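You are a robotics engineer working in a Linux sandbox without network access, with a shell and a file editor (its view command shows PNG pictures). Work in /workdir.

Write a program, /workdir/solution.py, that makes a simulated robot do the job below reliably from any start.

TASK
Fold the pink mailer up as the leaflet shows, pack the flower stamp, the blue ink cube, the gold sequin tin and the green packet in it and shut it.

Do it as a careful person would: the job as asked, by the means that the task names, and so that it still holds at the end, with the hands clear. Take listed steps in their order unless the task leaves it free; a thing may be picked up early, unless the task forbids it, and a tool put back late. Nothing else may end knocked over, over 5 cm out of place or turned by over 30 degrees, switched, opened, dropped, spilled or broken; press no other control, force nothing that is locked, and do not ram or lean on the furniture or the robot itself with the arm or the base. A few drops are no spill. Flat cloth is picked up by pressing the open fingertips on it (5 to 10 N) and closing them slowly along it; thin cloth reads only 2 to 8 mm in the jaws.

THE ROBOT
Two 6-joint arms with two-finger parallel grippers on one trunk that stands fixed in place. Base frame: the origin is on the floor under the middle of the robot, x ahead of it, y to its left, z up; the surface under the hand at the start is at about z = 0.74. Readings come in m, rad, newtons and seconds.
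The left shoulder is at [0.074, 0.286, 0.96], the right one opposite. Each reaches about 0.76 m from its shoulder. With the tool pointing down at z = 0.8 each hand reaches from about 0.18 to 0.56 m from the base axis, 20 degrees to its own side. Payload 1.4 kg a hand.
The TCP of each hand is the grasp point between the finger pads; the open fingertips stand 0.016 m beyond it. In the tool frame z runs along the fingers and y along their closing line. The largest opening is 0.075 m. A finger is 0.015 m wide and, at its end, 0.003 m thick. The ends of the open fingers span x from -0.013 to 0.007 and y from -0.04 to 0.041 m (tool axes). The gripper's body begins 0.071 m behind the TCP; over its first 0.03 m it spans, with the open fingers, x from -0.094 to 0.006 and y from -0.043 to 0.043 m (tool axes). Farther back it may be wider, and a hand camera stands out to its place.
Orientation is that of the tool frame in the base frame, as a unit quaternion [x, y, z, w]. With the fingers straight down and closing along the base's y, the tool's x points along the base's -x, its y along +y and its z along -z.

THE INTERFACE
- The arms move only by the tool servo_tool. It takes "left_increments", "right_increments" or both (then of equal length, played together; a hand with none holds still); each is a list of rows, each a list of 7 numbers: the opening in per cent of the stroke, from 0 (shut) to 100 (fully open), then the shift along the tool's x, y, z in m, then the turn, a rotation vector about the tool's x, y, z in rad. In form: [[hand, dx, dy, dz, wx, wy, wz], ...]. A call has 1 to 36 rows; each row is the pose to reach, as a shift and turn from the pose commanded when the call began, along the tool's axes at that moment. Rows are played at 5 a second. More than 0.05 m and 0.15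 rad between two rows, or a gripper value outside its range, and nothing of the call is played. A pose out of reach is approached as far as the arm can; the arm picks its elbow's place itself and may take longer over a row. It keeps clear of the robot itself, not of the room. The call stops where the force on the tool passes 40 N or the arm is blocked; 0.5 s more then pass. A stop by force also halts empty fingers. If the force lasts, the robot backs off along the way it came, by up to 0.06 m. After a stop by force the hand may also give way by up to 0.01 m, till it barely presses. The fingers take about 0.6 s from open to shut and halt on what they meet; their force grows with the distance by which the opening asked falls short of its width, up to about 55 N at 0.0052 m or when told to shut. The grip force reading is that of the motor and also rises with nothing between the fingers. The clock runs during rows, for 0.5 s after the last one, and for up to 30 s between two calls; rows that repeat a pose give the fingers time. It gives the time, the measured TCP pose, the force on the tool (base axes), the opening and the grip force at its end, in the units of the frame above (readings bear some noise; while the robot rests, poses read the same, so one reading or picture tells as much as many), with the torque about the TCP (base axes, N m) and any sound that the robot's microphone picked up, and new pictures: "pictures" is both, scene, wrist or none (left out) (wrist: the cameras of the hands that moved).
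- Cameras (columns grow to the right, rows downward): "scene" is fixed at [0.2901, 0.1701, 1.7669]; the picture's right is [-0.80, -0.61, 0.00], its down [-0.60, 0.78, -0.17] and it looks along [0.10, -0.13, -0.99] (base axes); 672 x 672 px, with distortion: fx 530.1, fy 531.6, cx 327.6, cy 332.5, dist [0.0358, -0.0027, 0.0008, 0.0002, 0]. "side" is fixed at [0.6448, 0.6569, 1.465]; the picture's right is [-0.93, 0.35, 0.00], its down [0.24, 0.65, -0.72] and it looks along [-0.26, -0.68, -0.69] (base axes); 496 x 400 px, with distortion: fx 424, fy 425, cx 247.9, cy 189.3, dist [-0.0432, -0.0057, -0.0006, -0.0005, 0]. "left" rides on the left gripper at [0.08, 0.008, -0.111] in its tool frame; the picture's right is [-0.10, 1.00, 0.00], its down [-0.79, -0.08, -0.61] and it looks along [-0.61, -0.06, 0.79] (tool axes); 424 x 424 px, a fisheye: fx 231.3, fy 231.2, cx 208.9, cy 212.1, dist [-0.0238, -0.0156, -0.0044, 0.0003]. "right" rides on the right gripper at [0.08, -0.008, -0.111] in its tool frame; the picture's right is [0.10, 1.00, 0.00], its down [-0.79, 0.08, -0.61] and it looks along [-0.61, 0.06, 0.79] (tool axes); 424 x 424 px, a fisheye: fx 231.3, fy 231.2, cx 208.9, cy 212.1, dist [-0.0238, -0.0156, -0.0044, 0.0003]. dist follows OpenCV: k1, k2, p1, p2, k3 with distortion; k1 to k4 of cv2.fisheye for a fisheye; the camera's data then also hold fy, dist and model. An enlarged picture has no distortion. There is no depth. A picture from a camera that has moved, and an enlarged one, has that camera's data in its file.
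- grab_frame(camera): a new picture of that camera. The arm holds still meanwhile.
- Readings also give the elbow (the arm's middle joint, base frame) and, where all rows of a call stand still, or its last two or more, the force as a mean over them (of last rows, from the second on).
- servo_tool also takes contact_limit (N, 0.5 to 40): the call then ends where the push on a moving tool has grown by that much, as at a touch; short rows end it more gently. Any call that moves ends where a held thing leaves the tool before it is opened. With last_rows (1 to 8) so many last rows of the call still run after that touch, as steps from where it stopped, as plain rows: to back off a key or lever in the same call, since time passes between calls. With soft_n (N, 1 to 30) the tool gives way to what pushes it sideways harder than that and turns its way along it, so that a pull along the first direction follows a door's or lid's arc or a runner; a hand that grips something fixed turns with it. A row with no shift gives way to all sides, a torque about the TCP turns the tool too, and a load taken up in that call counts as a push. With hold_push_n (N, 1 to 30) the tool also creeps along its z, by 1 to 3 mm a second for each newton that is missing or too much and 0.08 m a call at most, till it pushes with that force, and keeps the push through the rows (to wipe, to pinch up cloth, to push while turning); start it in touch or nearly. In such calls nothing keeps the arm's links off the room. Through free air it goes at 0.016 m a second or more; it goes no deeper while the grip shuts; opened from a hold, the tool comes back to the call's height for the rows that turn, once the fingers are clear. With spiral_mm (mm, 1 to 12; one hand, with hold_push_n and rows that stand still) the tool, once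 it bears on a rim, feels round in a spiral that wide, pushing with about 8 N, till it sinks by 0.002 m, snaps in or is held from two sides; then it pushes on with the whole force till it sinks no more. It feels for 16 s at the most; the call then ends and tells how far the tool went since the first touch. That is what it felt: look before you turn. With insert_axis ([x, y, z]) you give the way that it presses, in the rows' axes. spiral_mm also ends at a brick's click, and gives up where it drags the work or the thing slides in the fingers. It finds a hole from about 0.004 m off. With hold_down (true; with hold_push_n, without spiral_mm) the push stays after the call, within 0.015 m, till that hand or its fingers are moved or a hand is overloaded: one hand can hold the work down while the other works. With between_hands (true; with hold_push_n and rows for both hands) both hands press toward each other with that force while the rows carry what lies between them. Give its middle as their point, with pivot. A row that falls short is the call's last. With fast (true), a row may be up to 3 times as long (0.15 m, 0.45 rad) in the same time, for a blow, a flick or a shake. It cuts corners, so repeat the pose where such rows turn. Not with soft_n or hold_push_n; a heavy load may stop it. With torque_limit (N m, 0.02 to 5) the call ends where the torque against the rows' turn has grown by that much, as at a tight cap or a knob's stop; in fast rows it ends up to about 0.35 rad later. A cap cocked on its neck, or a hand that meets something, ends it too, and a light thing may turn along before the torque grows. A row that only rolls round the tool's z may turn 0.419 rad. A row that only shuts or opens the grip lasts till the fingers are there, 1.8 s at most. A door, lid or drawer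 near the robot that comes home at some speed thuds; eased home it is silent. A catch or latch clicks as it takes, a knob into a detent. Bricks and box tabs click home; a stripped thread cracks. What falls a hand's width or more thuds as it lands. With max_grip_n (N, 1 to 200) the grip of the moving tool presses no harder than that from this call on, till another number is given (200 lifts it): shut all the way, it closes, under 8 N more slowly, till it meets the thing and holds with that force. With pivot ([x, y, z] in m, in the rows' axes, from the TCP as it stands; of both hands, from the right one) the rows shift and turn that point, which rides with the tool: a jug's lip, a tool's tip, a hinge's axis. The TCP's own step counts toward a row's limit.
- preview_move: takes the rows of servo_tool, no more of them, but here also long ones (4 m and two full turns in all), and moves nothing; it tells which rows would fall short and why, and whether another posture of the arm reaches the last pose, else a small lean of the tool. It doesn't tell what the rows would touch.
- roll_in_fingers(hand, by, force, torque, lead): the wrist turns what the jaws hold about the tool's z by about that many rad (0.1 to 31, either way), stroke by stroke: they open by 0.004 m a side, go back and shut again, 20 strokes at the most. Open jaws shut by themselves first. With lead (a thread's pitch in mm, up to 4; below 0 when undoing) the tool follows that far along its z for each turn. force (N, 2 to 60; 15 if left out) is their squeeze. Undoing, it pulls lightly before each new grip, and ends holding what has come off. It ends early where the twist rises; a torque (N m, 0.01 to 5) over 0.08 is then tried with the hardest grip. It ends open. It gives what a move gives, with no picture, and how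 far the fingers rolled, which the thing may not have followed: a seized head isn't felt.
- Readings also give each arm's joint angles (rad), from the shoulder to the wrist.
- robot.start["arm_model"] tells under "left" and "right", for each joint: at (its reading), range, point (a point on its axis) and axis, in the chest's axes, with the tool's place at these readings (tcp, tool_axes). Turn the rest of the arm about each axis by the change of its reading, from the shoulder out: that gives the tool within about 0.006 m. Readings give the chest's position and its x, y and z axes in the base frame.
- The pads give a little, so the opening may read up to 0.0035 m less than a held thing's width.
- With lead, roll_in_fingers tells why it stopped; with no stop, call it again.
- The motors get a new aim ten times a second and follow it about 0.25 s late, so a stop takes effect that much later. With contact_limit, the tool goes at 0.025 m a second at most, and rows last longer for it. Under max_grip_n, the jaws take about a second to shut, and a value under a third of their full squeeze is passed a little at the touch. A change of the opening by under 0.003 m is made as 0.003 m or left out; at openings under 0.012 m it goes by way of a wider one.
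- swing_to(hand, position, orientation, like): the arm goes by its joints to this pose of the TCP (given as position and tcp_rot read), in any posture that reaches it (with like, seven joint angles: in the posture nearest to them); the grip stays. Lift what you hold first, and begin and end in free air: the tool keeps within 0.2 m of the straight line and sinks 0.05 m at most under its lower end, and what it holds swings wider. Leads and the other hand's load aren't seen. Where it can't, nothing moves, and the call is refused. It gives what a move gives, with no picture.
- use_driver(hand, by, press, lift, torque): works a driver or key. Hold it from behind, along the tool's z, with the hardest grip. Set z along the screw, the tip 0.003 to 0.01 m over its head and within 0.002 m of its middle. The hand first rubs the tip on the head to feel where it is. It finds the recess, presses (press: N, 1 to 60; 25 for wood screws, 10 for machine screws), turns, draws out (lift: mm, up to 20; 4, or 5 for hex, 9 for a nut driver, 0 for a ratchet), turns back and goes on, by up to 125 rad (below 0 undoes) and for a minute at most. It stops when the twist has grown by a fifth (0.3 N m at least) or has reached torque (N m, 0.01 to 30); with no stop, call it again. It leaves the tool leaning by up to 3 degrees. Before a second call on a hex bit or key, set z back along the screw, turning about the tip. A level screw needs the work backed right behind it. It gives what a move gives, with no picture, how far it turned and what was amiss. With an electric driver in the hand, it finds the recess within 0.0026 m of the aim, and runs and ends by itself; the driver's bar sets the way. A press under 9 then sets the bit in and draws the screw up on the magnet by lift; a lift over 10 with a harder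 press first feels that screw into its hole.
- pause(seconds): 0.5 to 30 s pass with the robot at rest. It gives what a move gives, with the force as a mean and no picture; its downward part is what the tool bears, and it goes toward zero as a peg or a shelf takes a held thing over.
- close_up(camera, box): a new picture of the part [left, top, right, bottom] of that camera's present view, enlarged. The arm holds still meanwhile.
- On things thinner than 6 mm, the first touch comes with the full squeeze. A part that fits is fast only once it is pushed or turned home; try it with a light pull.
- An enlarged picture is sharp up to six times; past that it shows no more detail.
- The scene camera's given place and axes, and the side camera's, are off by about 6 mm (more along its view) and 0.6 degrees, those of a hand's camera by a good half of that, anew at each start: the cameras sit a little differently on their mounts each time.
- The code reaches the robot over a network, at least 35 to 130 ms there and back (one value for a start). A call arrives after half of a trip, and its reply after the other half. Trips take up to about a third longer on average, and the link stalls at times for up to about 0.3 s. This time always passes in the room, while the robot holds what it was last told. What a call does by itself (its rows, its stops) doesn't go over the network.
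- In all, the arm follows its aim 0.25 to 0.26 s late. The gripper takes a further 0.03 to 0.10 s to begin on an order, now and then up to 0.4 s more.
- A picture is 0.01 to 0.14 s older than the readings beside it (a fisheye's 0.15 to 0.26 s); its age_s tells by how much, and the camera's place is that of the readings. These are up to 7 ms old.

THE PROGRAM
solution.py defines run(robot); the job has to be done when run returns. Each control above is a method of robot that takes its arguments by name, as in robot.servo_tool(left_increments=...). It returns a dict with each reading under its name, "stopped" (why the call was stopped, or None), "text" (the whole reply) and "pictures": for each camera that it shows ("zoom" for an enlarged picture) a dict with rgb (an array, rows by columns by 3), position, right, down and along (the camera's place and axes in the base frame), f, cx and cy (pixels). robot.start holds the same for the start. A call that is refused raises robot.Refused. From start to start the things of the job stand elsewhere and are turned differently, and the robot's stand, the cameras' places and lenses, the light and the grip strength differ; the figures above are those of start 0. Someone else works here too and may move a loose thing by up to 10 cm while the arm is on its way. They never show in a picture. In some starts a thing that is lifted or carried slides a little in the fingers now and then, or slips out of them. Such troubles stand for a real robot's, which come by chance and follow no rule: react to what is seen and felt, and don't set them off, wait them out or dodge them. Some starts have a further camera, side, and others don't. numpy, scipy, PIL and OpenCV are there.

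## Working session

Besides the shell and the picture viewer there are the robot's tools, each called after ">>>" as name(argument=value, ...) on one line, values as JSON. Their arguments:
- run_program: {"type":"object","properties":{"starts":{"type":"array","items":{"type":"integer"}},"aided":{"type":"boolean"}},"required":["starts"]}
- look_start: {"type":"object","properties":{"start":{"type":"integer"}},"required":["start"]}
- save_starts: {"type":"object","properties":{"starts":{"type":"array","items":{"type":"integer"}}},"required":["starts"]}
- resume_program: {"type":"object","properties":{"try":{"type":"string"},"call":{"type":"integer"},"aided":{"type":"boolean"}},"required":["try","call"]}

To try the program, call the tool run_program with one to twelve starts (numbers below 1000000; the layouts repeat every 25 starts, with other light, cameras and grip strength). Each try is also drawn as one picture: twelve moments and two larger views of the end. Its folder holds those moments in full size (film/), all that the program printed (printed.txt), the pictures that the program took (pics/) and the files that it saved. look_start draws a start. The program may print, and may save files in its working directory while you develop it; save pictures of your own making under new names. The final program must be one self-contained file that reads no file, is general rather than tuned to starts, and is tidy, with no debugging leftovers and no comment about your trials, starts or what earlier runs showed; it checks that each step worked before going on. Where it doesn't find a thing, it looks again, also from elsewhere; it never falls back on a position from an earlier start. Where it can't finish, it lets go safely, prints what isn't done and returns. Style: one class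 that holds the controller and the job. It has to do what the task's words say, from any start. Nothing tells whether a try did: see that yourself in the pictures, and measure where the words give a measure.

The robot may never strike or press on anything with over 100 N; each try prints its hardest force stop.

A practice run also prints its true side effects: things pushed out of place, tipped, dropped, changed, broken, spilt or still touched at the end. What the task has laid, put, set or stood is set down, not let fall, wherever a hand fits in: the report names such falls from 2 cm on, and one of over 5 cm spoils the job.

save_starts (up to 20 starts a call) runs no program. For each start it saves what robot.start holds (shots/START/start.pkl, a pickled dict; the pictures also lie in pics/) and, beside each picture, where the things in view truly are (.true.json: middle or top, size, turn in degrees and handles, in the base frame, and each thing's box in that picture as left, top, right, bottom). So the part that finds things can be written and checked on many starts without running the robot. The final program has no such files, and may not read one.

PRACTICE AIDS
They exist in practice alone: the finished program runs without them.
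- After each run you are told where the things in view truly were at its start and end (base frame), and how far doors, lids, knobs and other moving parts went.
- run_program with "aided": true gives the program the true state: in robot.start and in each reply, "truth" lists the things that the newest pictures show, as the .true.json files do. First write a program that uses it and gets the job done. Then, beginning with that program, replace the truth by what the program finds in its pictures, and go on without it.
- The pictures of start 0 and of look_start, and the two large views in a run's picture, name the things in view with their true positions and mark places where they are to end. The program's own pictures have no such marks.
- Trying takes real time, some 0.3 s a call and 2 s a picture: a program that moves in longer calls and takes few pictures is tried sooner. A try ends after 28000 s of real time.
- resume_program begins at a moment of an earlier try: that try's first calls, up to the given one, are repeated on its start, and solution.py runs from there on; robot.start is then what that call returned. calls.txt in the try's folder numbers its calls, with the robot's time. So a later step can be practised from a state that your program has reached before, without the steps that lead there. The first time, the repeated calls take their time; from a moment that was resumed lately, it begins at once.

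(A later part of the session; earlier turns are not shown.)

```bash
cd /workdir && cat src/f_shut.py; cat dev/harness.py; cat build.sh
```

```text
    # ------------------------------------------------------------ the lid

    def stand_on_side(self, hand):
        """Holds the box down clear of its wing: one fingertip on a side wall's top, the other against its outside."""
        turn, gap = Rx(-70), 16.0
        seat = vec(0, 90, 66) + turn @ Y * gap / 2
        self.use(hand, TIP)
        self.go(hand, at(seat + vec(0, 40, 35), turn, gap), at(seat + vec(0, 16, 8)))
        self.go(hand, at(seat + 8 * Z), step=5)
        self.lean(hand, seat, 17, -Z - 0.15 * Y)

    def lid_grip(self, lid, gap=None, away=0.0, radius=104.0):
        turn = Ry(-max(lid, -10)) @ Rz(-90) @ Ry(-55)
        return at(on_panel("lid", vec(124.7 + radius, 42, 1.5), back=90, lid=lid) + away * turn[:, 2], turn, gap)

    def hold_lid(self, hand):
        lid = self.angle("lid")
        self.use(hand, TIP)
        self.go(hand, self.lid_grip(lid, 60, 100, 134), self.lid_grip(lid, 60, 60, 112), self.lid_grip(lid))
        self.pinch(hand, [at(gap=20)], 40)

    def fold_wing(self, hand):
        """Pushes a wing in and far round while the other hand holds the lid."""
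        holder, lid = OTHER[hand], 6.0

        def behind(angle, force=0.0, out=0.0):
            turn, shift = panel_pose("left_wing", back=90, lid=lid, left_wing=angle)
            return at(turn @ vec(198.7, 127.4, -2.5) + shift + out * Y,
                      Ry(-lid - np.interp(angle, (60, 150), (0, 22))) @ Rz(-90) @ Ry(-55), 0, force * turn[:, 2])

        if self.angle("lid") < -8:
            self.bring_near()
            self.stand_on_side(hand)
            self.hold_lid(holder)
            self.go(holder, *(self.lid_grip(angle) for angle in (0, 12, 22, 12, lid)))
            self.withdraw(hand, 65)
        else:
            self.hold_lid(holder)
            self.go(holder, self.lid_grip(lid))
        self.use(hand, TIP)
        self.go(hand, behind(-25, out=70), behind(-25))
        self.go(hand, *(behind(a, 1) for a in sweep(-10, 90, 15)), *(behind(a, 1.5) for a in sweep(102, 160, 12)), step=15, dwell=1)
        self.wait(5)
        self.go(hand, *(behind(a) for a in sweep(143, 75, 17)), behind(75, out=70))
        self.go(holder, self.lid_grip(0))
        self.release(holder, 100)
        self.rest(*HANDS)
        self.assume_angles({"lid": -2, f"{hand}_wing": 89})
        self.look(lid=(-24, 16), **{f"{hand}_wing": (0, 104)})
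        if self.angle(f"{hand}_wing") < 60:
            raise RuntimeError(f"the {hand} wing is not in")
        self.locked.add(f"{hand}_wing")

    def bend_tuck(self):
        """Bends the tuck flap over by its corner."""
        def grip(tuck, gap=None, away=0.0, lid=None):
            lid = np.interp(tuck, (0, 60), (0, -10)) if lid is None else lid
            turn = Ry(-lid - tuck) @ Rz(-90) @ Ry(-52)
            return at(on_panel("tuck", vec(275.8, 52, 1.5), back=90.5, lid=lid, tuck=tuck) + away * turn[:, 2], turn, gap)

        tuck, lid = self.angle("tuck"), self.angle("lid")
        self.use("left", TIP)
        self.go("left", grip(tuck, 50, 90, lid), grip(tuck, 50, 0, lid))
        self.pinch("left", [at(gap=20)], 40)
        self.go("left", *map(grip, sweep(tuck, 96, 10)), dwell=1)
        self.go("left", *map(grip, sweep(86, 44, 11)))
        self.go("left", grip(44, 20), dwell=2, grip=200)
        self.go("left", grip(44, 20, 70))
        self.assume_angles({"lid": -6, "tuck": 44})

    def tuck_in(self):
        """Steers the tuck flap over with one finger and pinches it in across the lid's edge."""
        lid_rest, tuck_rest = self.angle("lid"), self.angle("tuck")
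        ajar = np.clip(lid_rest, 34, 52)

        def resistance(lid, tuck):
            """The force at the finger that the two creases take."""
            square = crease_torque(tuck, tuck_rest) / 42
            along = (crease_torque(lid, lid_rest) - square * (42 + 119 * np.cos(np.radians(tuck)))) / (119 * np.sin(np.radians(tuck)))
            return Ry(-90 - lid - tuck) @ vec(along, 0, square)

        def steering(lid, tuck, above=0.0, share=0.8):
            slope = np.interp(min(lid, 34) + tuck, (40, 75, 100, 132), (0, -14, -14, 2)) + max(0.0, lid - 34)
            near = on_tuck(lid, tuck, 42, above)
            return span(near, near + Ry(-slope) @ X * np.interp(tuck, (65, 98), (75, 62)), share * resistance(lid, tuck))

        def pinching(lid, push=NONE):
            return span(on_tuck(lid, 126, 33), on_lid(lid), 1.2 * Ry(-90 - lid) @ Z + push)

        self.use("left", HEEL)
        self.go("left", steering(lid_rest, tuck_rest, 32, 0), steering(lid_rest, tuck_rest, 4, 0))
        stops = [(lid_rest, tuck_rest), (max(lid_rest, 20), tuck_rest + 5), (ajar - 1, max(tuck_rest + 10, 64)), (ajar + 1, 82), (ajar, 98)]
        for a, b in zip(stops, stops[1:]):
            self.go("left", *(steering(*angles) for angles in np.linspace(a, b, 5)[1:]), step=10)
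            self.check_way("left")
        self.go("left", span(on_tuck(ajar, 103, 41), on_lid(ajar), 0.6 * resistance(ajar, 100)), step=4, dwell=1)
        self.go("left", pinching(ajar + 2, X - Z), step=4, dwell=2)
        for lids in np.array_split(sweep(ajar + 6, 70, 4), 2):
            self.check_way("left", 22)
            self.go("left", *map(pinching, lids), step=6)
        self.go("left", pinching(70), pressing(72, 1), step=6, swing=3.5, dwell=1)

    def press_lid(self):
        """Presses the lid down and keeps it there while its crease settles."""
        for lid in (80, 86, 90, 92, 94, 96, 98):
            self.check_way("left")
            self.go("left", pressing(lid, 2), step=5, dwell=1)
            if self.borne("left") > 10:
                break
        self.withdraw("right", 40)
        self.rest("right")
        self.wait(8)
        self.go("left", pressing(88, 0), pressing(82, 0), pressing(82, 0, 70), step=10)
        self.rest("left")

    def shut(self):
        if self.angle("lid") < 70:
            self.stand_on_side("right")
            self.look(lid=(-24, 60))
            if self.angle("tuck") < 30:
                self.bend_tuck()
                self.look(lid=(-24, 20), tuck=(12, 60))
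            if self.angle("tuck") < 30:
                raise RuntimeError("the tuck flap does not stay bent")
            self.tuck_in()
        else:
            self.use("left", HEEL)
            self.go("left", pressing(70, 0, 50), pressing(70, 0))
        self.press_lid()
        self.assume_angles({"lid": 91, "tuck": 89})
        self.look(lid=(-24, 92), tuck=(36, 92))
        if self.angle("lid") < 86.5:
            raise RuntimeError("the lid does not stay shut")

    # ------------------------------------------------------------- the job

    def steps(self):
        """Each step, and the hinges that trouble with it may leave anywhere between two angles."""
        def ears(hand):
            return {"back": (56, 100), f"{hand}_front_ear": (-48, 100), f"{hand}_back_ear": (-48, 100)}

        def wall(hand):
            return {f"{hand}_outer": (0, 92), f"{hand}_top": (0, 60), f"{hand}_inner": (0, 68)}

        def wing(hand):
            return {"lid": (-28, 20), f"{hand}_wing": (-24, 104)}

        return [("finding the blank", {}, self.survey),
                ("fetching far goods", {}, self.fetch_far_goods),
                ("laying the blank out", {}, self.lay_out),
                ("the back wall", {"back": (0, 100), "lid": (-28, 4), "front": (0, 48), "left_wing": (-8, 48)}, self.fold_back),
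                ("the front wall", {"front": (0, 100)}, self.fold_front),
                *((f"the {hand} ears", ears(hand), self.fold_ears, hand) for hand in ("left", "right")),
                *((f"the {hand} wall", wall(hand), self.fold_side, hand) for hand in ("right", "left")),
                ("bringing the box near", {}, self.bring_near),
                *((f"packing the {name}", {}, self.pack, name) for name in GOODS),
                *((f"the {hand} wing", wing(hand), self.fold_wing, hand) for hand in ("right", "left")),
                ("shutting the lid", {"lid": (-24, 92), "tuck": (0, 92)}, self.shut)]

    def attempt(self, title, loose, step, *arguments):
        """Does a step; after trouble it lets go, looks again and tries anew."""
        for number in range(4):
            try:
                if number and self.places:
                    self.look(**loose)
                step(*arguments)
                return True
            except RuntimeError as trouble:
                print(f"Trouble with {title}: {trouble}.")
                self.let_go()
        return False

    def run(self):
        steps = self.steps()
        for number, step in enumerate(steps):
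            if not self.attempt(*step):
                print("Not done: " + ", ".join(title for title, *_ in steps[number:]) + ".")
                return
        print("The mailer is folded, packed and shut.")


def run(robot):
    Packer(robot).run()

# ======================= dev harness
import pickle, os, time, traceback, sys
CFG=dict(resume=None,stop=None,cheat=False,retry=True,trace=False,dump=True)
np.set_printoptions(precision=1, suppress=True, linewidth=170)
TRUE={'front':'front wall','back':'back wall','lid':'lid','tuck':'tuck flap'}
for _h in HANDS: TRUE.update({f'{_h}_front_ear':f'{_h} front ear',f'{_h}_back_ear':f'{_h} back ear',f'{_h}_outer':f'{_h} outer wall',f'{_h}_top':f'{_h} wall top',f'{_h}_inner':f'{_h} inner wall',f'{_h}_wing':f'{_h} lid wing'})
def short(n): return ''.join(w[0] for w in n.split('_')).upper() if '_' in n else n
class Done(BaseException): pass
class Dev(Packer):
    def __init__(s,robot):
        s.n=0; s.truth={}; s.shots=[]; s.nlook=0
        if CFG['resume']:
            cands=CFG['resume'] if isinstance(CFG['resume'],list) else [CFG['resume']]
            def miss(c):
                r=pickle.load(open(f'/workdir/runs/{c[0]}/state_{c[1]}.pkl','rb'))['reading']
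                return sum(np.linalg.norm(np.subtract(r[k],robot.start[k])) for k in ('left_position','right_position'))+1e-4*abs(r['t']-robot.start['t'])
            run_,k=min(cands,key=miss); print('resumed',run_,k); s.__dict__.update(pickle.load(open(f'/workdir/runs/{run_}/state_{k}.pkl','rb'))); s.robot=robot; s.shots=[]
            s.reading.update(robot.start); s.__dict__.setdefault('goods',{}); s.__dict__.setdefault('swaying',False); s.__dict__.setdefault('set_in',set()); [g.__dict__.setdefault('shape',GOODS[n].upright) for n,g in s.goods.items()]; s.locked=set(s.__dict__.get('locked',[])); s.locked|={'front','back'} if s.locked else set(); s.index=CFG.get('index',s.index)
        else: Packer.__init__(s,robot); s.index=0
        s.note(robot.start); s.log=open('log.txt','w',buffering=1); s.t0=time.time()
    def say(s,*a,loud=False):
        print(*a,file=s.log)
        if loud: print(*a)
    def note(s,r):
        for t in r.get('truth') or []: s.truth[t['name']]=dict(t,n=s.n)
    def call(s,name,**kw):
        if CFG['trace'] and name=='servo_tool' and s.index in CFG['trace']: kw['pictures']='both'
        try: r=Packer.call(s,name,**kw)
        finally: s.n+=1
        s.note(r)
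        if r.get('stopped'): s.say('   STOP',s.n,r['stopped'][:120])
        if CFG.get('text') and name=='servo_tool': s.say('   TEXT',r['text'][:400].replace('\n',' | '))
        if r.get('heard'): s.say('   heard',s.n,r['heard'])
        return r
    def travel(s,ways,**kw):
        try: Packer.travel(s,ways,**kw)
        finally:
            f=sys._getframe(1)
            while f.f_code.co_name in('go','together','go_round'): f=f.f_back
            o,B=s.box_pose()
            for h in ways:
                p,R=s.spot(h); a,Ra=s.aim(h)
                s.say(f'#{s.n} t={s.reading["t"]} {f.f_code.co_name} {h[0]} tip={(p-o)@B} err={(p-a)@B} rot={np.degrees(np.linalg.norm(rotvec(R@Ra.T))):.1f} F={np.array(s.reading[h+"_contact_force"])@B} gap={s.gap(h):.1f} G={s.reading[h+"_grasp_force"]:.0f} q={np.round(np.degrees(s.read_joints(h))).astype(int)}')
            if CFG['trace'] and s.index in CFG['trace']: s.say('      true',' '.join(f'{short(n)}={a:.0f}' for n,a in s.true_angles(1).items() if abs(a)>2),s.true_box())
    def true_angles(s,age=4):
        return {n:s.truth['pink mailer '+k]['now'] for n,k in TRUE.items() if s.truth.get('pink mailer '+k,{'n':-99})['n']>s.n-age}
    def true_box(s):
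        m=s.truth.get('pink mailer'); return None if not m else vec(1000*m['centre'][0],1000*m['centre'][1],wrapped(m['yaw']+90),m['tilt'])
    def picture(s,*a,**k):
        p=Packer.picture(s,*a,**k); s.shots=s.shots[-2:]+[p]; return p
    def fit(s,pictures,reaches):
        r=Packer.fit(s,pictures,reaches); s.share=r[2]; return r
    def look(s,**loose):
        before=s.state.copy(),s.covariance.copy(); t0=time.time(); s.share=-1
        try: Packer.look(s,**loose)
        finally:
            t=s.true_angles(); tb=s.true_box()
            s.say(f'  look{s.nlook} #{s.n} share={s.share:.2f} box={s.box_place()}',f'd={s.box_place()-tb[:3]} tilt={tb[3]}' if tb is not None else '',
                ' '.join(f'{short(n)}={s.angle(n):.0f}'+(f'/{t[n]:.0f}' if n in t else '') for n in HINGES if n in loose or abs(s.angle(n)-t.get(n,s.angle(n)))>5),loud=CFG.get('loud',True))
            s.say('     all',' '.join(f'{short(n)}={s.angle(n):.0f}'+(f'/{t[n]:.0f}' if n in t else '') for n in HINGES if abs(s.angle(n))>2 or abs(t.get(n,0))>2),f'{time.time()-t0:.1f}s')
            if CFG['dump']:
                pickle.dump(dict(before=before,after=s.state.copy(),loose=loose,true=t,box=tb,chains=s.chains,step=s.index,pics=[{k:v for k,v in p.items() if k not in('colour','light','pink')} for p in s.shots]),open(f'look_{s.nlook:02d}.pkl','wb'))
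            s.nlook+=1
            if CFG['cheat']: s.assume_angles(t,1)
    def see(s,name,view,shapes,middles):
        t0=time.time(); r=Packer.see(s,name,view,shapes,middles); t=s.truth.get(name)
        if r:
            g=s.goods[name]; d='' if not t else f"d={g.place[:2]-1000*np.array(t['centre'][:2])} dyaw={(g.yaw-t['yaw']+45)%90-45:.0f} foot={t['foot_top_z'][0]} tilt={t['tilt']} age={s.n-t['n']}"
            s.say(f'   see {name} #{s.n} {view["camera"]} {g.share:.2f} {g.place} {g.yaw} h={g.shape.height:.0f}',d,f'{time.time()-t0:.1f}s')
        else: s.say(f'   see {name} #{s.n} {view["camera"]} none ({len(middles)})',t and (t['centre'],t['tilt'],s.n-t['n']))
        return r
    def let_go(s):
        s.say(traceback.format_exc()[-700:])
        if not CFG['retry']: raise Done
        Packer.let_go(s)
    def run(s):
        steps=s.steps()
        try:
            while s.index<len(steps):
                d={k:v for k,v in s.__dict__.items() if k not in('robot','log','shots')}; d['reading']={k:v for k,v in s.reading.items() if k not in('pictures','truth')}
                pickle.dump(d,open(f'state_{s.index}.pkl','wb'))
                s.say(f'== {s.index} {steps[s.index][0]} @{s.n} t={s.reading["t"]} real={time.time()-s.t0:.0f}',loud=CFG.get('loud',True))
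                if s.index==CFG['stop']: break
                if not s.attempt(*steps[s.index]): print('GAVE UP at',s.index); break
                if s.index==0: s.say('  ',{k:v.tolist() for k,v in s.places.items()},s.box_place(),s.true_box(),loud=CFG.get('loud',True))
                s.index+=1
            if s.index==len(steps): print('ALL DONE')
        except Done: pass
def run(robot): Dev(robot).run()
#!/bin/bash
# build.sh            -> final program
# build.sh dev CFG    -> with harness
cd /workdir; cat src/a_base.py src/a_goods.py src/b_control.py src/c_vision.py src/d_fold.py src/e_pack.py src/f_shut.py > final.py
cp final.py solution.py
if [ "$1" = dev ]; then cat dev/harness.py >> solution.py; echo "CFG.update($2)" >> solution.py; fi
python3 -m py_compile solution.py
```

```bash
cd /workdir && cat src/d_fold.py
```

```text
    # ------------------------------------------------------- common actions

    def rest(self, *hands):
        """Takes hands to the mailer's sides, from where their cameras see it."""
        x, y, _ = self.box_place()
        pose = table_pose(np.clip(x, 380, 430), np.clip(y, 60, 200), 5)
        for hand in hands:
            self.use(hand, TIP)
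        self.travel({hand: [self.in_base(hand, at((-10, 200, 130), Rz(-90) @ Ry(-30), FULL_GAP, NONE), pose)]
                     for hand in hands}, step=40, swing=8, grip=200)
        for hand in hands:
            self.regain_command(hand)

    def release(self, hand, back=50.0):
        """Opens a hand a little and draws it back along its fingers."""
        gap = min(FULL_GAP, max(self.gap(hand) + 6, 32.0))
        self.travel({hand: [at(push=NONE), at(gap=gap)]}, dwell=2, grip=200)
        self.withdraw(hand, back)

    def withdraw(self, hand, back):
        tip, turn = self.aim(hand)
        self.travel({hand: [at(push=NONE), at(tip - back * turn[:, 2])]})

    def let_go(self):
        """Clears both hands, the one that holds the mailer down last."""
        for hand in sorted(HANDS, key=lambda hand: -self.pushes[hand][2]):
            for action in (self.release, self.rise, self.rest):
                try:
                    action(hand)
                except RuntimeError as trouble:
                    print(f"While letting go: {trouble}.")

    def rise(self, hand, height=115.0):
        tip = self.aim(hand)[0]
        self.travel({hand: [at(push=NONE), at(tip + Z * max(0.0, TABLE + height - tip[2]))]})

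    def pinch(self, hand, way, grip, least=0.8, most=6.0):
        """Shuts a hand at the end of a way and checks what it holds."""
        self.go(hand, *way, at(gap=0), dwell=4, grip=grip)
        self.check_grip(hand, least, most)

    def tighten(self, hand, grip):
        """Grips card harder; where the squeeze does not rise, the fingers take hold anew."""
        self.go(hand, at(gap=0), dwell=2, grip=grip)
        if self.reading[f"{hand}_grasp_force"] < 0.6 * grip:
            self.go(hand, at(gap=6), dwell=2)
            self.pinch(hand, [], grip)

    def check_grip(self, hand, least=0.8, most=6.0):
        if not least < self.gap(hand) < most:
            raise RuntimeError(f"the {hand} hand does not hold the card")

    def check_way(self, hand, most=17.0):
        if np.linalg.norm(self.spot(hand)[0] - self.aim(hand)[0]) > most:
            raise RuntimeError(f"the {hand} hand is held up")

    def bear_on(self, hand, place, turn, gap, force):
        """Stands a hand's fingertips on the mailer and leans on it."""
        self.use(hand, HEEL)
        self.go(hand, at(place + 30 * Z, turn, gap), at(place + 8 * Z))
        self.lean(hand, place, force)

    def lean(self, hand, place, force, way=-Z):
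        push = 0.35 * force
        self.go(hand, at(place), at(push=push * way), step=5)
        for _ in range(4):
            lacking = force - self.borne(hand)
            if lacking < 0.17 * force:
                return
            push += min(8.0, 0.55 * lacking)
            self.go(hand, at(push=push * way))

    def slide(self, hands, place, drag=0.0):
        """Moves the mailer along the table with hands that hold it or bear on it."""
        start, (origin, axes) = self.box_place(), self.box_pose()
        change = np.r_[place[:2] - start[:2], wrapped(place[2] - start[2])]
        ways = {}
        for hand in hands:
            tip, turn = self.aim(hand)
            poses = [table_pose(*(start + t * change)) for t in sweep(0, 1, 0.125)[1:]]
            way = [(shift + spin @ axes.T @ (tip - origin), spin @ axes.T @ turn) for shift, spin in poses]
            course = way[-1][0] - tip
            push = self.pushes[hand] + drag * course / (np.linalg.norm(course) + 2)
            ways[hand] = [at(*pose, push=push) for pose in way]
        self.travel(ways, step=12, swing=3, dwell=2)
        self.assume_place(place)

    def off_place(self, name):
        return np.linalg.norm((self.box_place() - self.places[name]) * (1.5, 1, 3))

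    def best_place(self, wanted, options, footprint, start=None):
        """The option nearest the wanted place where a footprint, also on its way from start, is clear."""
        def cost(place):
            way = [place] if start is None else [start + t * (place - start) for t in (0.4, 0.7, 1.0)]
            rooms = [self.clearance(stop, footprint) for stop in way]
            overlap = sum(max(0.0, -room) for room in rooms)
            return np.linalg.norm((place - wanted) * (1.5, 1, 2)) + 12 * max(0.0, 15 - min(rooms)) + 6 * overlap

        return min(map(np.array, options), key=cost)

    # --------------------------------------------------------- first steps

    def survey(self):
        """Finds the blank, learns how arms and cameras truly sit, and chooses where to work."""
        self.travel({hand: [ASIDE[hand]] for hand in HANDS}, step=45, swing=8)
        for hand in HANDS:
            self.regain_command(hand)
        self.state, self.covariance = first_estimate()
        scene = self.picture("scene")
        self.assume_place(vec(400, 100, 0))
        self.assume_place(self.search_box(scene, sweep(-180, 176, 4)), 30)
        self.state, self.covariance, _ = self.fit([scene], (10, 6, 4, 3, 3))
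        self.map_room(scene)
        x, y, _ = self.box_place()
        middle = vec(np.clip(x + 30, 370, 450), np.clip(y, 60, 160), TABLE + 110)
        for number, (lean, pitch, roll) in enumerate([(10, 10, 0), (10, 35, 60), (30, 20, -60), (-10, 30, 0)]):
            ways = {}
            for hand, mirror in MIRROR.items():
                tip = middle + mirror @ (170 * Y)
                facing = Rz(bearing(tip - self.chains[hand].points[0]))
                ways[hand] = [at(tip, facing @ mirror @ Rx(-lean) @ Ry(-pitch) @ Rz(-roll) @ mirror @ DOWN)]
            self.travel(ways, step=40, swing=8, dwell=1)
            if number == 0:
                for hand in HANDS:
                    self.fit_fingers(hand)
            pictures = [self.picture(camera) for camera in ("scene",) + HANDS]
            self.follow_box(pictures[:1], 1.0)
            self.state, self.covariance, share = self.fit(pictures, (30, 30, 20, 14, 10, 6, 4, 3, 3))
            if share < 0.5:
                raise RuntimeError("the blank does not look as expected")
        self.choose_places()

    def choose_places(self):
        """Places to lay the blank, to fold its walls and to pack it, clear of the other things."""
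        def rims(*names):
            return np.vstack([PANELS[name].rim for name in PANELS if name.endswith(names)])

        def patch(xs, ys):
            return np.array([(x, y, 0) for x in sweep(*xs, 15) for y in sweep(*ys, 15)])

        def in_reach(place):
            origin, axes = table_pose(*place)
            return np.linalg.norm((origin + axes @ vec(150, -50, 0) - self.chains["right"].points[0])[:2]) < 650

        sides, ys = rims("back_ear", "inner"), sweep(110, 190, 10)
        folding = np.vstack([sides, patch((-30, 20), (-262, 262)), patch((60, 185), (-140, 140))])
        fold = self.best_place(vec(410, 120, 7), itertools.product(sweep(400, 410, 5), ys, (7, 10)), folding)
        flat = np.vstack([sides, rims("tuck", "wing"), patch((150, 260), (140, 200))])
        options = filter(in_reach, itertools.product(sweep(325, 375, 10), ys, sweep(4, 20, 4)))
        self.places = {
            "fold": fold,
            "flat": self.best_place(vec(365, fold[1], 8), options, flat, self.box_place()),
            "pack": self.best_place(vec(405, 60, 8), [(405, y, 8) for y in sweep(60, 90, 10)], patch((-65, 65), (-105, 105)))}

    def lay_out(self):
        """Slides the flat blank to its place under two fingertips."""
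        place = self.places["flat"]
        for _ in range(4):
            now = self.box_place()
            if self.off_place("flat") < 24:
                return
            spot = min((vec(0, 150, 3), vec(90, 125, 3), vec(190, 105, 3)),
                       key=lambda spot: abs((now[0] + place[0]) / 2 + spot[0] - 440))
            turns = {}
            for hand in HANDS:
                self.use(hand, TIP)
                ends = [self.in_base(hand, at(spot), table_pose(*end))[0] for end in (now, place)]
                far = max(np.linalg.norm((end - self.chains[hand].points[0])[:2]) for end in ends)
                facing = Rz(bearing(sum(ends) / 2 - self.chains[hand].points[0]) - (now[2] + place[2]) / 2)
                turns[hand] = Rx(-8) @ MIRROR[hand] @ facing @ MIRROR[hand] @ Ry(-np.interp(far, (400, 650), (0, 44)))
            self.together({hand: [at(spot + 60 * Z, turns[hand], 0)] for hand in HANDS}, step=40, swing=8, dwell=1)
            self.look()
            if np.linalg.norm(self.box_place() - now) > 12:
                continue
            self.together({hand: [at(spot + 9 * Z)] for hand in HANDS})
            self.together({hand: [at(spot), at(push=-7 * Z)] for hand in HANDS}, step=5, dwell=1)
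            self.slide(HANDS, place, 3.5)
            self.together({hand: [at(push=NONE), at(spot + 90 * Z, gap=FULL_GAP)] for hand in HANDS}, dwell=1)
            self.look()
        raise RuntimeError("the blank does not stay under the fingers")

    # ---------------------------------------------------- front and back wall

    def raise_wing(self, force):
        """Pushes the left wing up by its edge, while the right hand bears on the lid."""
        hinge, length, gap = WING_HINGE + 192 * X, 53.1, 41.0
        edge = hinge + length * Y
        self.use("left", pad_corner(Rx(-9) @ Ry(-12), Y, gap))
        turn = self.posture("left", (edge, hinge + 60 * Z), (Rx(-9) @ Ry(-pitch) for pitch in sweep(12, 40, 4)))
        self.go("left", at(edge + vec(0, 25, 45), turn, gap), dwell=1)
        self.look()
        self.go("left", at(edge + vec(0, 5, 8)))
        self.go("left", at(edge + vec(0, 4, -2.5)), step=5, dwell=1)
        bearing_down = self.pushes["right"][2] * Z
        self.together({"left": [at(edge + vec(0, 4 - 4 * t, -2.5), push=-t * (force * Y + 6 * Z)) for t in (0.25, 0.5, 0.75, 1)],
                       "right": [at(push=bearing_down - 0.4 * t * force * Y) for t in (0.25, 0.5, 0.75, 1)]}, dwell=1)
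        self.go("left", *(at(arc(hinge, Y, a, length, 1.5) + 3 * Z, push=-arc(NONE, Y, a, force) - max(0, 6 - 0.6 * a) * Z)
                          for a in sweep(5, 60, 5)), step=4)
        clear = arc(hinge, Y, 45, length + 12)
        self.together({"left": [at(clear, push=NONE), at(clear + vec(5, 40, 0))], "right": [at(push=bearing_down)]},
                      step=15, dwell=1)
        self.look(left_wing=(0, 48))

    def wing_grip(self, back=0.0, lid=0.0, wing=None, lift=0.0, push=None, gap=None, away=0.0):
        """The waypoint that holds the left wing; lift tips the blank up about its front wall."""
        high = np.interp(lift, (32, 70), (0, 1))
        wing = np.interp(back, (10, 90), (40, 2)) - 18 * high if wing is None else wing
        turn, shift = panel_pose("left_wing", back=back, lid=lid, left_wing=wing)
        tip = FRONT_HINGE + Ry(-lift) @ (turn @ (WING_HINGE + vec(204, 43, 0)) + shift - FRONT_HINGE)
        turn = Ry(-lift) @ turn @ Rx(-90) @ Ry(np.interp(back, (5, 90), (-12, 52)) + 35 * high)
        return at(tip + away * turn[:, 2], turn, gap, push)

    def take_flat_wing(self):
        """Gets a handle on the flat blank."""
        self.lay_out()
        place = vec(150, 50, 3)
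        facing = bearing(self.local("right", self.chains["right"].points[0]) - place) + 180
        self.use("right", HEEL)
        self.bear_on("right", place, self.posture("right", (place, place + 40 * Z), (
            Rz(facing) @ Ry(-pitch) for pitch in sweep(8, 48, 4))), FULL_GAP, 24)
        for force in (9, 11, 13):
            if self.angle("left_wing") < 13:
                self.raise_wing(force)
        if self.angle("left_wing") < 13:
            raise RuntimeError("the wing does not come up")
        turn, gap = self.wing_grip()[1], np.interp(self.angle("left_wing"), (13, 48), (30, 66))
        self.use("left", pad_corner(turn, Y, gap))
        self.go("left", at((196, 160, 45), turn, gap), at((196, 152, 5)))
        self.go("left", at((196, 120, 5)), step=10)
        self.use("left", PAD)
        self.go("left", self.wing_grip(gap=9), step=8)
        self.pinch("left", [], 14)
        self.assume_angles({"left_wing": 38})

    def take_raised_wing(self):
        angles = [self.angle(name) for name in ("back", "lid", "left_wing")]
        self.use("left", PAD)
        self.go("left", self.wing_grip(*angles, gap=50, away=75), self.wing_grip(*angles))
        self.pinch("left", [], 14)

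    def crease_front(self):
        """Tips the blank up over its front wall, which then stands off the table."""
        self.rise("right", 60)
        self.bear_on("right", vec(-95, 15, 3), Rx(-25) @ Rz(-90), 37, 24)
        self.go("left", *(self.wing_grip(min(5, a / 6), lift=a) for a in sweep(6, 70, 7)), step=20)
        self.go("left", *(self.wing_grip(5, lift=a) for a in (60, 50, 40, 32)), step=30)
        self.rise("right", 55)
        self.use("right", HEEL)
        self.together({"left": [self.wing_grip(5, lift=a) for a in (20, 10, 0)],
                       "right": [at((-85, 30, 75)), at((-50, 60, 90)), at((-5, 75, 90), Rz(-90) @ Ry(-42), 40)]}, step=20, dwell=1)
        self.check_grip("left")
        self.look(front=(0, 48))
        if self.angle("front") < 18:
            raise RuntimeError("the front wall does not stay off the table")

    def raise_back(self):
        """Bends the back wall half up and takes the blank to the folding place."""
        self.bear_on("right", vec(-5, 42, 3), Rz(-90) @ Ry(-42), 8, 24)
        self.go("left", *(self.wing_grip(b, push=Ry(-b) @ Z * b / 70) for b in sweep(self.angle("back") + 10, 90, 10)), step=20)
        self.go("left", *(self.wing_grip(b, push=NONE) for b in sweep(80, 48, 11)), step=20)
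        self.assume_angles({"back": 47, "lid": 0, "left_wing": 26})
        self.check_grip("left")
        self.go("right", at(push=-2 * Z))
        self.slide(HANDS, self.places["fold"])
        self.rise("right", 60)

    def back_by_grip(self):
        """The back wall's angle, told by where the left hand holds the lid while it leans back."""
        x, _, z = self.local("left", self.spot("left")[0]) - BACK_HINGE
        wall, lid, span = 63.2, 79.3, np.hypot(x, z)
        return bearing((x, z)) + np.degrees(np.arccos(min(1.0, (wall ** 2 + span ** 2 - lid ** 2) / (2 * wall * span))))

    def fold_back(self):
        """Folds the back wall far over by the left wing, so that it springs back to upright."""
        if self.angle("back") < 14:
            self.take_flat_wing()
        else:
            self.take_raised_wing()
        if self.angle("front") < 18:
            self.crease_front()
        if self.angle("back") < 40 or self.off_place("fold") > 40:
            self.raise_back()
        self.use("right", HEEL)
        self.go("right", at((0, 205, 70), Rz(-90) @ Ry(-30), FULL_GAP), dwell=1)
        self.look(back=(30, 90))
        self.bear_on("right", vec(0, 212, 3), Rz(-90) @ Ry(-30), FULL_GAP, 27)
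        self.go("left", *(self.wing_grip(b, push=Ry(-b) @ Z * b / 70) for b in sweep(self.angle("back"), 130, 10)), step=20)
        self.tighten("left", 45)
        self.go("left", *(self.wing_grip(*angles, push=-8 * Z) for angles in [(136, -12), (141, -26), (144, -38)]), step=8)
        for back in sweep(147, 175, 4):
            self.go("left", self.wing_grip(back, 100 - back, push=-10 * Z), dwell=1)
            if self.back_by_grip() > 154.5 or self.borne("left") > 27:
                break
        self.wait(7)
        self.check_grip("left")
        way = [(135, -35, 2), (118, -8, -10), (100, 12, -20), (90, 22, -28), (90, 22, -28), (85, 10, -12), (82, 0, 0)]
        self.go("left", *(self.wing_grip(*angles, push=NONE) for angles in way), step=20)
        self.release("left")
        self.rise("right")
        self.rest(*HANDS)
        self.assume_angles({"back": 88, "lid": -19, "left_wing": 3, "left_back_ear": -32, "right_back_ear": -32}, 8)
        self.look(back=(60, 100), lid=(-36, 8))
        if self.angle("back") < 86.5:
            raise RuntimeError("the back wall does not stand")

    def fold_front(self):
        """Pushes the front wall far over, so that it springs back to upright."""
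        hinge, turn, gap = FRONT_HINGE + 48 * Y, Rx(-33) @ Ry(-18) @ Rz(-90), 30.0

        def behind(angle, force):
            return at(arc(hinge, -X, angle, np.interp(angle, (20, 70), (56, 54)), 1.5) + 3 * Z,
                      push=Ry(angle) @ Z * force * np.interp(angle, (20, 60, 135), (0, 2, 3.5)))

        self.use("right", HEEL)
        self.together({"left": [at((-60, 150, 140), turn, gap)], "right": [at((10, 100, 110), Rz(-90) @ Ry(-42), 8)]})
        self.bear_on("right", vec(16, 42, 3), Rz(-90) @ Ry(-42), 8, 24)
        self.use("left", pad_corner(turn, -X, gap))
        start = self.angle("front")
        under = arc(hinge, -X, start, 62.8, 1.5) + vec(3, 0, -12)
        self.go("left", at(under + vec(-22, 0, 30)), at(under - 16 * X))
        self.go("left", at(under), step=6)
        self.go("left", *(behind(a, 1) for a in sweep(start - 5, 142, 9)), step=10, dwell=1)
        for far in sweep(147, 171, 4):
            self.go("left", behind(far, 1), dwell=1)
            x, _, z = self.local("left", self.spot("left")[0]) - hinge
            if bearing((-x, z)) > 155 or self.borne("left") > 25:
                break
        self.wait(7)
        self.go("left", *(behind(a, 0) for a in sweep(far, 70, 14)), at(arc(hinge, -X, 60, 80, 14) + 10 * Z), step=15)
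        self.rise("right")
        self.go("left", at((-60, 190, 130)))
        self.rest(*HANDS)
        self.assume_angles({"front": 88, "left_front_ear": -38, "right_front_ear": -38}, 8)
        self.look(front=(40, 100))
        if self.angle("front") < 80:
            raise RuntimeError("the front wall does not stand")

    # --------------------------------------------------- ears and side walls

    def hold_front(self, hand):
        """Takes the mailer by its front wall; gives the grip's place and turn."""
        def on_wall(angle, y=55.0, z=32.0):
            return vec(-61.5 - z / np.tan(np.radians(angle)), y, z)

        wall, turn = self.angle("front"), Rz(-90) @ Ry(-35)
        self.use(hand, TIP)
        self.go(hand, at(on_wall(80, 80, 105), turn, 40), at(on_wall(wall - 4, 65, 70)), at(on_wall(wall)))
        self.pinch(hand, [at(gap=20), at(on_wall(90), gap=8)], 30)
        self.go(hand, at(push=-4 * Z), dwell=1)
        self.assume_angles({"front": 90})
        return on_wall(90), turn

    def hold_side(self, hand):
        """Takes the mailer by a finished side wall; gives the grip's place and turn."""
        place, turn = vec(-8, 94.8, 30), Ry(-24)
        self.use(hand, TIP)
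        self.go(hand, at(place + 70 * Z, turn, 32), at(place))
        self.pinch(hand, [at(gap=14)], 30, 5, 13)
        self.go(hand, at(push=-4 * Z), dwell=1)
        return place, turn

    def fold_ear(self, hand, wall):
        """Pushes an ear in and far round with the shut fingers, so that it springs back to square."""
        name, is_back = f"left_{wall}_ear", wall == "back"
        end, stands, far = (1 if is_back else -1), self.angle(wall), (148 if is_back else 146)

        def behind(angle, force=0.0, offset=NONE):
            leans = stands - is_back * np.interp(angle, (90, 150), (0, 12))
            turn, shift = panel_pose(name, **{wall: leans, name: angle})
            tip = turn @ vec(end * 91.5, 138.8, -4.5 if is_back else -2.5) + shift
            tool = (Rx(-np.interp(angle, (60, 100, 135), (50, 25, 8)))
                    @ Ry(-np.interp(angle, (0, 60, 100, 135), (15, 45, 45, 39))) if is_back else Rz(-90) @ Ry(-33))
            return at(np.maximum(tip, (-np.inf, -np.inf, 24)) + offset, tool, 0, force * turn[:, 2])

        way_in = [(18, 70, 75), (18, 40, 10), (14, 0, 0)] if is_back else [(-18, 30, 75), (-18, 10, 10), (-14, 0, 0)]
        self.use(hand, TIP)
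        self.go(hand, *(behind(-45, 0, offset) for offset in way_in))
        self.go(hand, *(behind(a, 1) for a in sweep(-45, 90, 15)), *(behind(a, 1.3) for a in sweep(102, far, 12)), step=15, dwell=1)
        self.wait(5)
        self.go(hand, *(behind(a) for a in sweep(far, 70, 16)[1:]), behind(70, 0, (0, 15, 10)), behind(70, 0, (0, 25, 75)))
        self.assume_angles({f"{hand}_{wall}_ear": 88})

    def fold_ears(self, hand):
        holder, ears = OTHER[hand], {wall: f"{hand}_{wall}_ear" for wall in ("front", "back")}
        self.hold_front(holder)
        if self.off_place("fold") > 30:
            self.slide([holder], self.places["fold"])
        self.look()
        for wall, ear in ears.items():
            if self.angle(ear) < 55:
                self.fold_ear(hand, wall)
        self.rest(hand)
        self.release(holder, 70)
        self.rest(holder)
        self.look(back=(56, 100), **{ear: (-48, 100) for ear in ears.values()})
        if min(map(self.angle, ears.values())) < 55:
            raise RuntimeError(f"the {hand} ears are not in")

    def right_back(self, hand):
        """Pushes the back wall upright where the ears have pulled it back, passing under the wing and over the goods."""
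        def behind(angle, out=0.0, force=0.0):
            return at(arc(BACK_HINGE + (83 + out) * Y, X, angle, np.interp(angle, (45, 70, 90), (62, 45, 40)), 3),
                      Rx(-70) @ Ry(-12), 0, -force * X)

        self.use(hand, HEEL)
        self.go(hand, behind(45, 85))
        self.go(hand, behind(45), step=15)
        self.go(hand, *(behind(a, force=2) for a in sweep(55, 96, 11)), step=10, dwell=1)
        self.go(hand, behind(65), behind(65, 85))
        self.assume_angles({"back": 88})

    def side_waypoint(self, y, z, lean, gap=0.0, pitch=24.0):
        """A waypoint at a side wall, for the pad of the finger nearer the mailer's middle."""
        turn = Rx(-lean) @ Ry(-pitch)
        return at(vec(-8, y, z) + turn @ Y * gap / 2, turn, gap)

    def roll_side(self, hand, grip):
        """Tips the mailer to get a finger under a side flap, raises it and rolls its end inward."""
        def tipped(angle, force=0.0):
            return at(98.2 * Y + Rx(-angle) @ (grip[0] - 98.2 * Y), Rx(-angle) @ grip[1], push=-force * Z)

        def raising(angle):
            _, y, z = arc(SIDE_HINGE, Y, angle, 116 - angle / 45, angle / 22.5)
            return self.side_waypoint(y, z, 42, 0, np.interp(angle, (0, 60), (10, 24)))

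        def rolling(angle):
            crest = vec(0, 98.2, 64.6) + Rx(min(90, 0.65 * angle)) @ Z * 6.8
            _, y, z = arc(crest, Y, 90 + angle, 44, np.interp(angle, (0, 90, 180), (4, 2.5, 1.5)))
            lean = np.interp(angle, (0, 70, 110, 160), (42, 20, 15, 0))
            outside = (np.interp(angle, (95, 130, 170), (114, 102, 99.7)) - y) / np.cos(np.radians(lean))
            return self.side_waypoint(y, z, lean, np.interp(angle, (10, 70), (0, 70)) if angle < 95 else outside)

        def scooping(angle, lean, away=0.0):
            """For the open hand, whose outer finger lifts a flap that has been rolled before and has sprung back."""
            _, y, z = arc(SIDE_HINGE, Y, angle, 52, 2) + Rx(-lean) @ vec(0, -FULL_GAP, away)
            return self.side_waypoint(y, z, lean, FULL_GAP, 15)

        holder, under = OTHER[hand], max(10.0, self.angle(f"{hand}_outer") - 14)
        self.use(hand, TIP)
        if self.angle(f"{hand}_top") + self.angle(f"{hand}_inner") < 50:
            self.go(hand, *(self.side_waypoint(250, z, 42, 0, 10) for z in (90, 12)))
            self.go(holder, tipped(7), swing=3.5)
            self.go(hand, self.side_waypoint(214, 9, 42, 0, 10), step=10)
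            self.go(holder, tipped(0), tipped(0, 5), swing=2.3)
            self.go(hand, *map(raising, sweep(13, 90, 9)), *map(rolling, sweep(15, 62, 8)), step=10)
        else:
            self.go(hand, scooping(under, 36, 90), scooping(under, 36))
            self.go(hand, *(scooping(a, 48) for a in sweep(under + 6, 84, 9)), step=10)
        self.go(hand, *map(rolling, sweep(70, 150, 8)), step=8)
        self.assume_angles({f"{hand}_outer": 40, f"{hand}_top": 50, f"{hand}_inner": 58}, 10)

    def squeeze_side(self, hand):
        """Shuts the fingers on a rolled side wall while they rub upward, which lifts its tabs over the base."""
        for _ in range(3):
            self.go(hand, self.side_waypoint(80.8, 22, 0, 30), step=8, dwell=1, grip=200)
            self.go(hand, *(self.side_waypoint(*pad, 0, gap) for pad, gap in
                            [((82.8, 27), 25), ((84.8, 32), 20), ((86.8, 36), 16), ((89.8, 39), 10), ((93.8, 40), 0)]),
                    dwell=3)
            if self.gap(hand) < 12:
                break
            self.go(hand, self.side_waypoint(78.8, 40, 0, 32), dwell=1, grip=200)
        self.check_grip(hand, 5, 12)

    def draw_down(self, hand, clicks):
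        """Draws a squeezed side wall down into its slots, with a light grip."""
        def height():
            return self.local(hand, self.spot(hand)[0])[2]

        start = height()
        self.go(hand, self.side_waypoint(93.8, start, 0), dwell=3, grip=14)
        for z in sweep(start - 3, start - 24, 3):
            if self.clicks >= clicks + 2 or self.borne(hand) > 24:
                break
            self.go(hand, self.side_waypoint(93.8, z, 0), dwell=1)
        self.go(hand, self.side_waypoint(93.8, height(), 0), dwell=1)

    def lock_side(self, hand):
        """Brings a rolled side wall's tabs home and lets go of it; gives the wall's y as it was felt."""
        clicks = self.clicks
        for _ in range(3):
            self.squeeze_side(hand)
            self.draw_down(hand, clicks)
            wall = self.local(hand, self.spot(hand)[0])[1]
            self.go(hand, self.side_waypoint(wall - 15, 20, 0, 30), dwell=2, grip=200)
            if self.clicks > clicks:
                self.locked |= {"front", "back", *(name for name in HINGES if hand in name and "wing" not in name)}
                self.go(hand, self.side_waypoint(wall - 15, 100, 0, 30))
                self.regain_command(hand)
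                return wall
        raise RuntimeError(f"the {hand} wall's tabs did not click")

    def press_top(self, hand, wall):
        """Presses a side wall's top down level, with the fingertips' edge across it. The front wall must be held."""
        place = vec(-4, wall - 3, 0)
        self.use(hand, TIP)
        turn = self.posture(hand, (place + 55 * Z, place + 100 * Z), (Ry(-pitch) @ Rz(-90) for pitch in sweep(4, 44, 4)))
        self.go(hand, at(place + 100 * Z, turn, 0), at(place + 76 * Z))
        for z in sweep(68, 44, 3):
            self.go(hand, at(place + z * Z), dwell=1)
            if self.borne(hand) > 22:
                break
        self.go(hand, at(place + 100 * Z))

    def fold_side(self, hand):
        holder, wall = OTHER[hand], 95.0
        by_side = f"{holder}_inner" in self.locked
        if f"{hand}_inner" in self.locked:
            self.hold_front(holder)
        else:
            grip = self.hold_side(holder) if by_side else self.hold_front(holder)
            self.look(back=(56, 100))
            if self.angle("back") < 84:
                self.right_back(hand)
            self.roll_side(hand, grip)
            wall = self.lock_side(hand)
            if by_side:
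                self.release(holder, 70)
                self.hold_front(holder)
        self.press_top(hand, wall)
        self.rest(hand)
        self.release(holder, 70)
        self.rest(holder)
        self.look()

    def bring_near(self):
        """Slides the box to where the right hand reaches all of it."""
        for _ in range(3):
            self.rest(*HANDS)
            self.look(lid=(-40, 8))
            if self.off_place("pack") < 25:
                return
            self.hold_side("right")
            self.go("right", at(push=NONE))
            self.slide(["right"], self.places["pack"])
            self.release("right", 70)
        raise RuntimeError("the box does not follow the hand")
```

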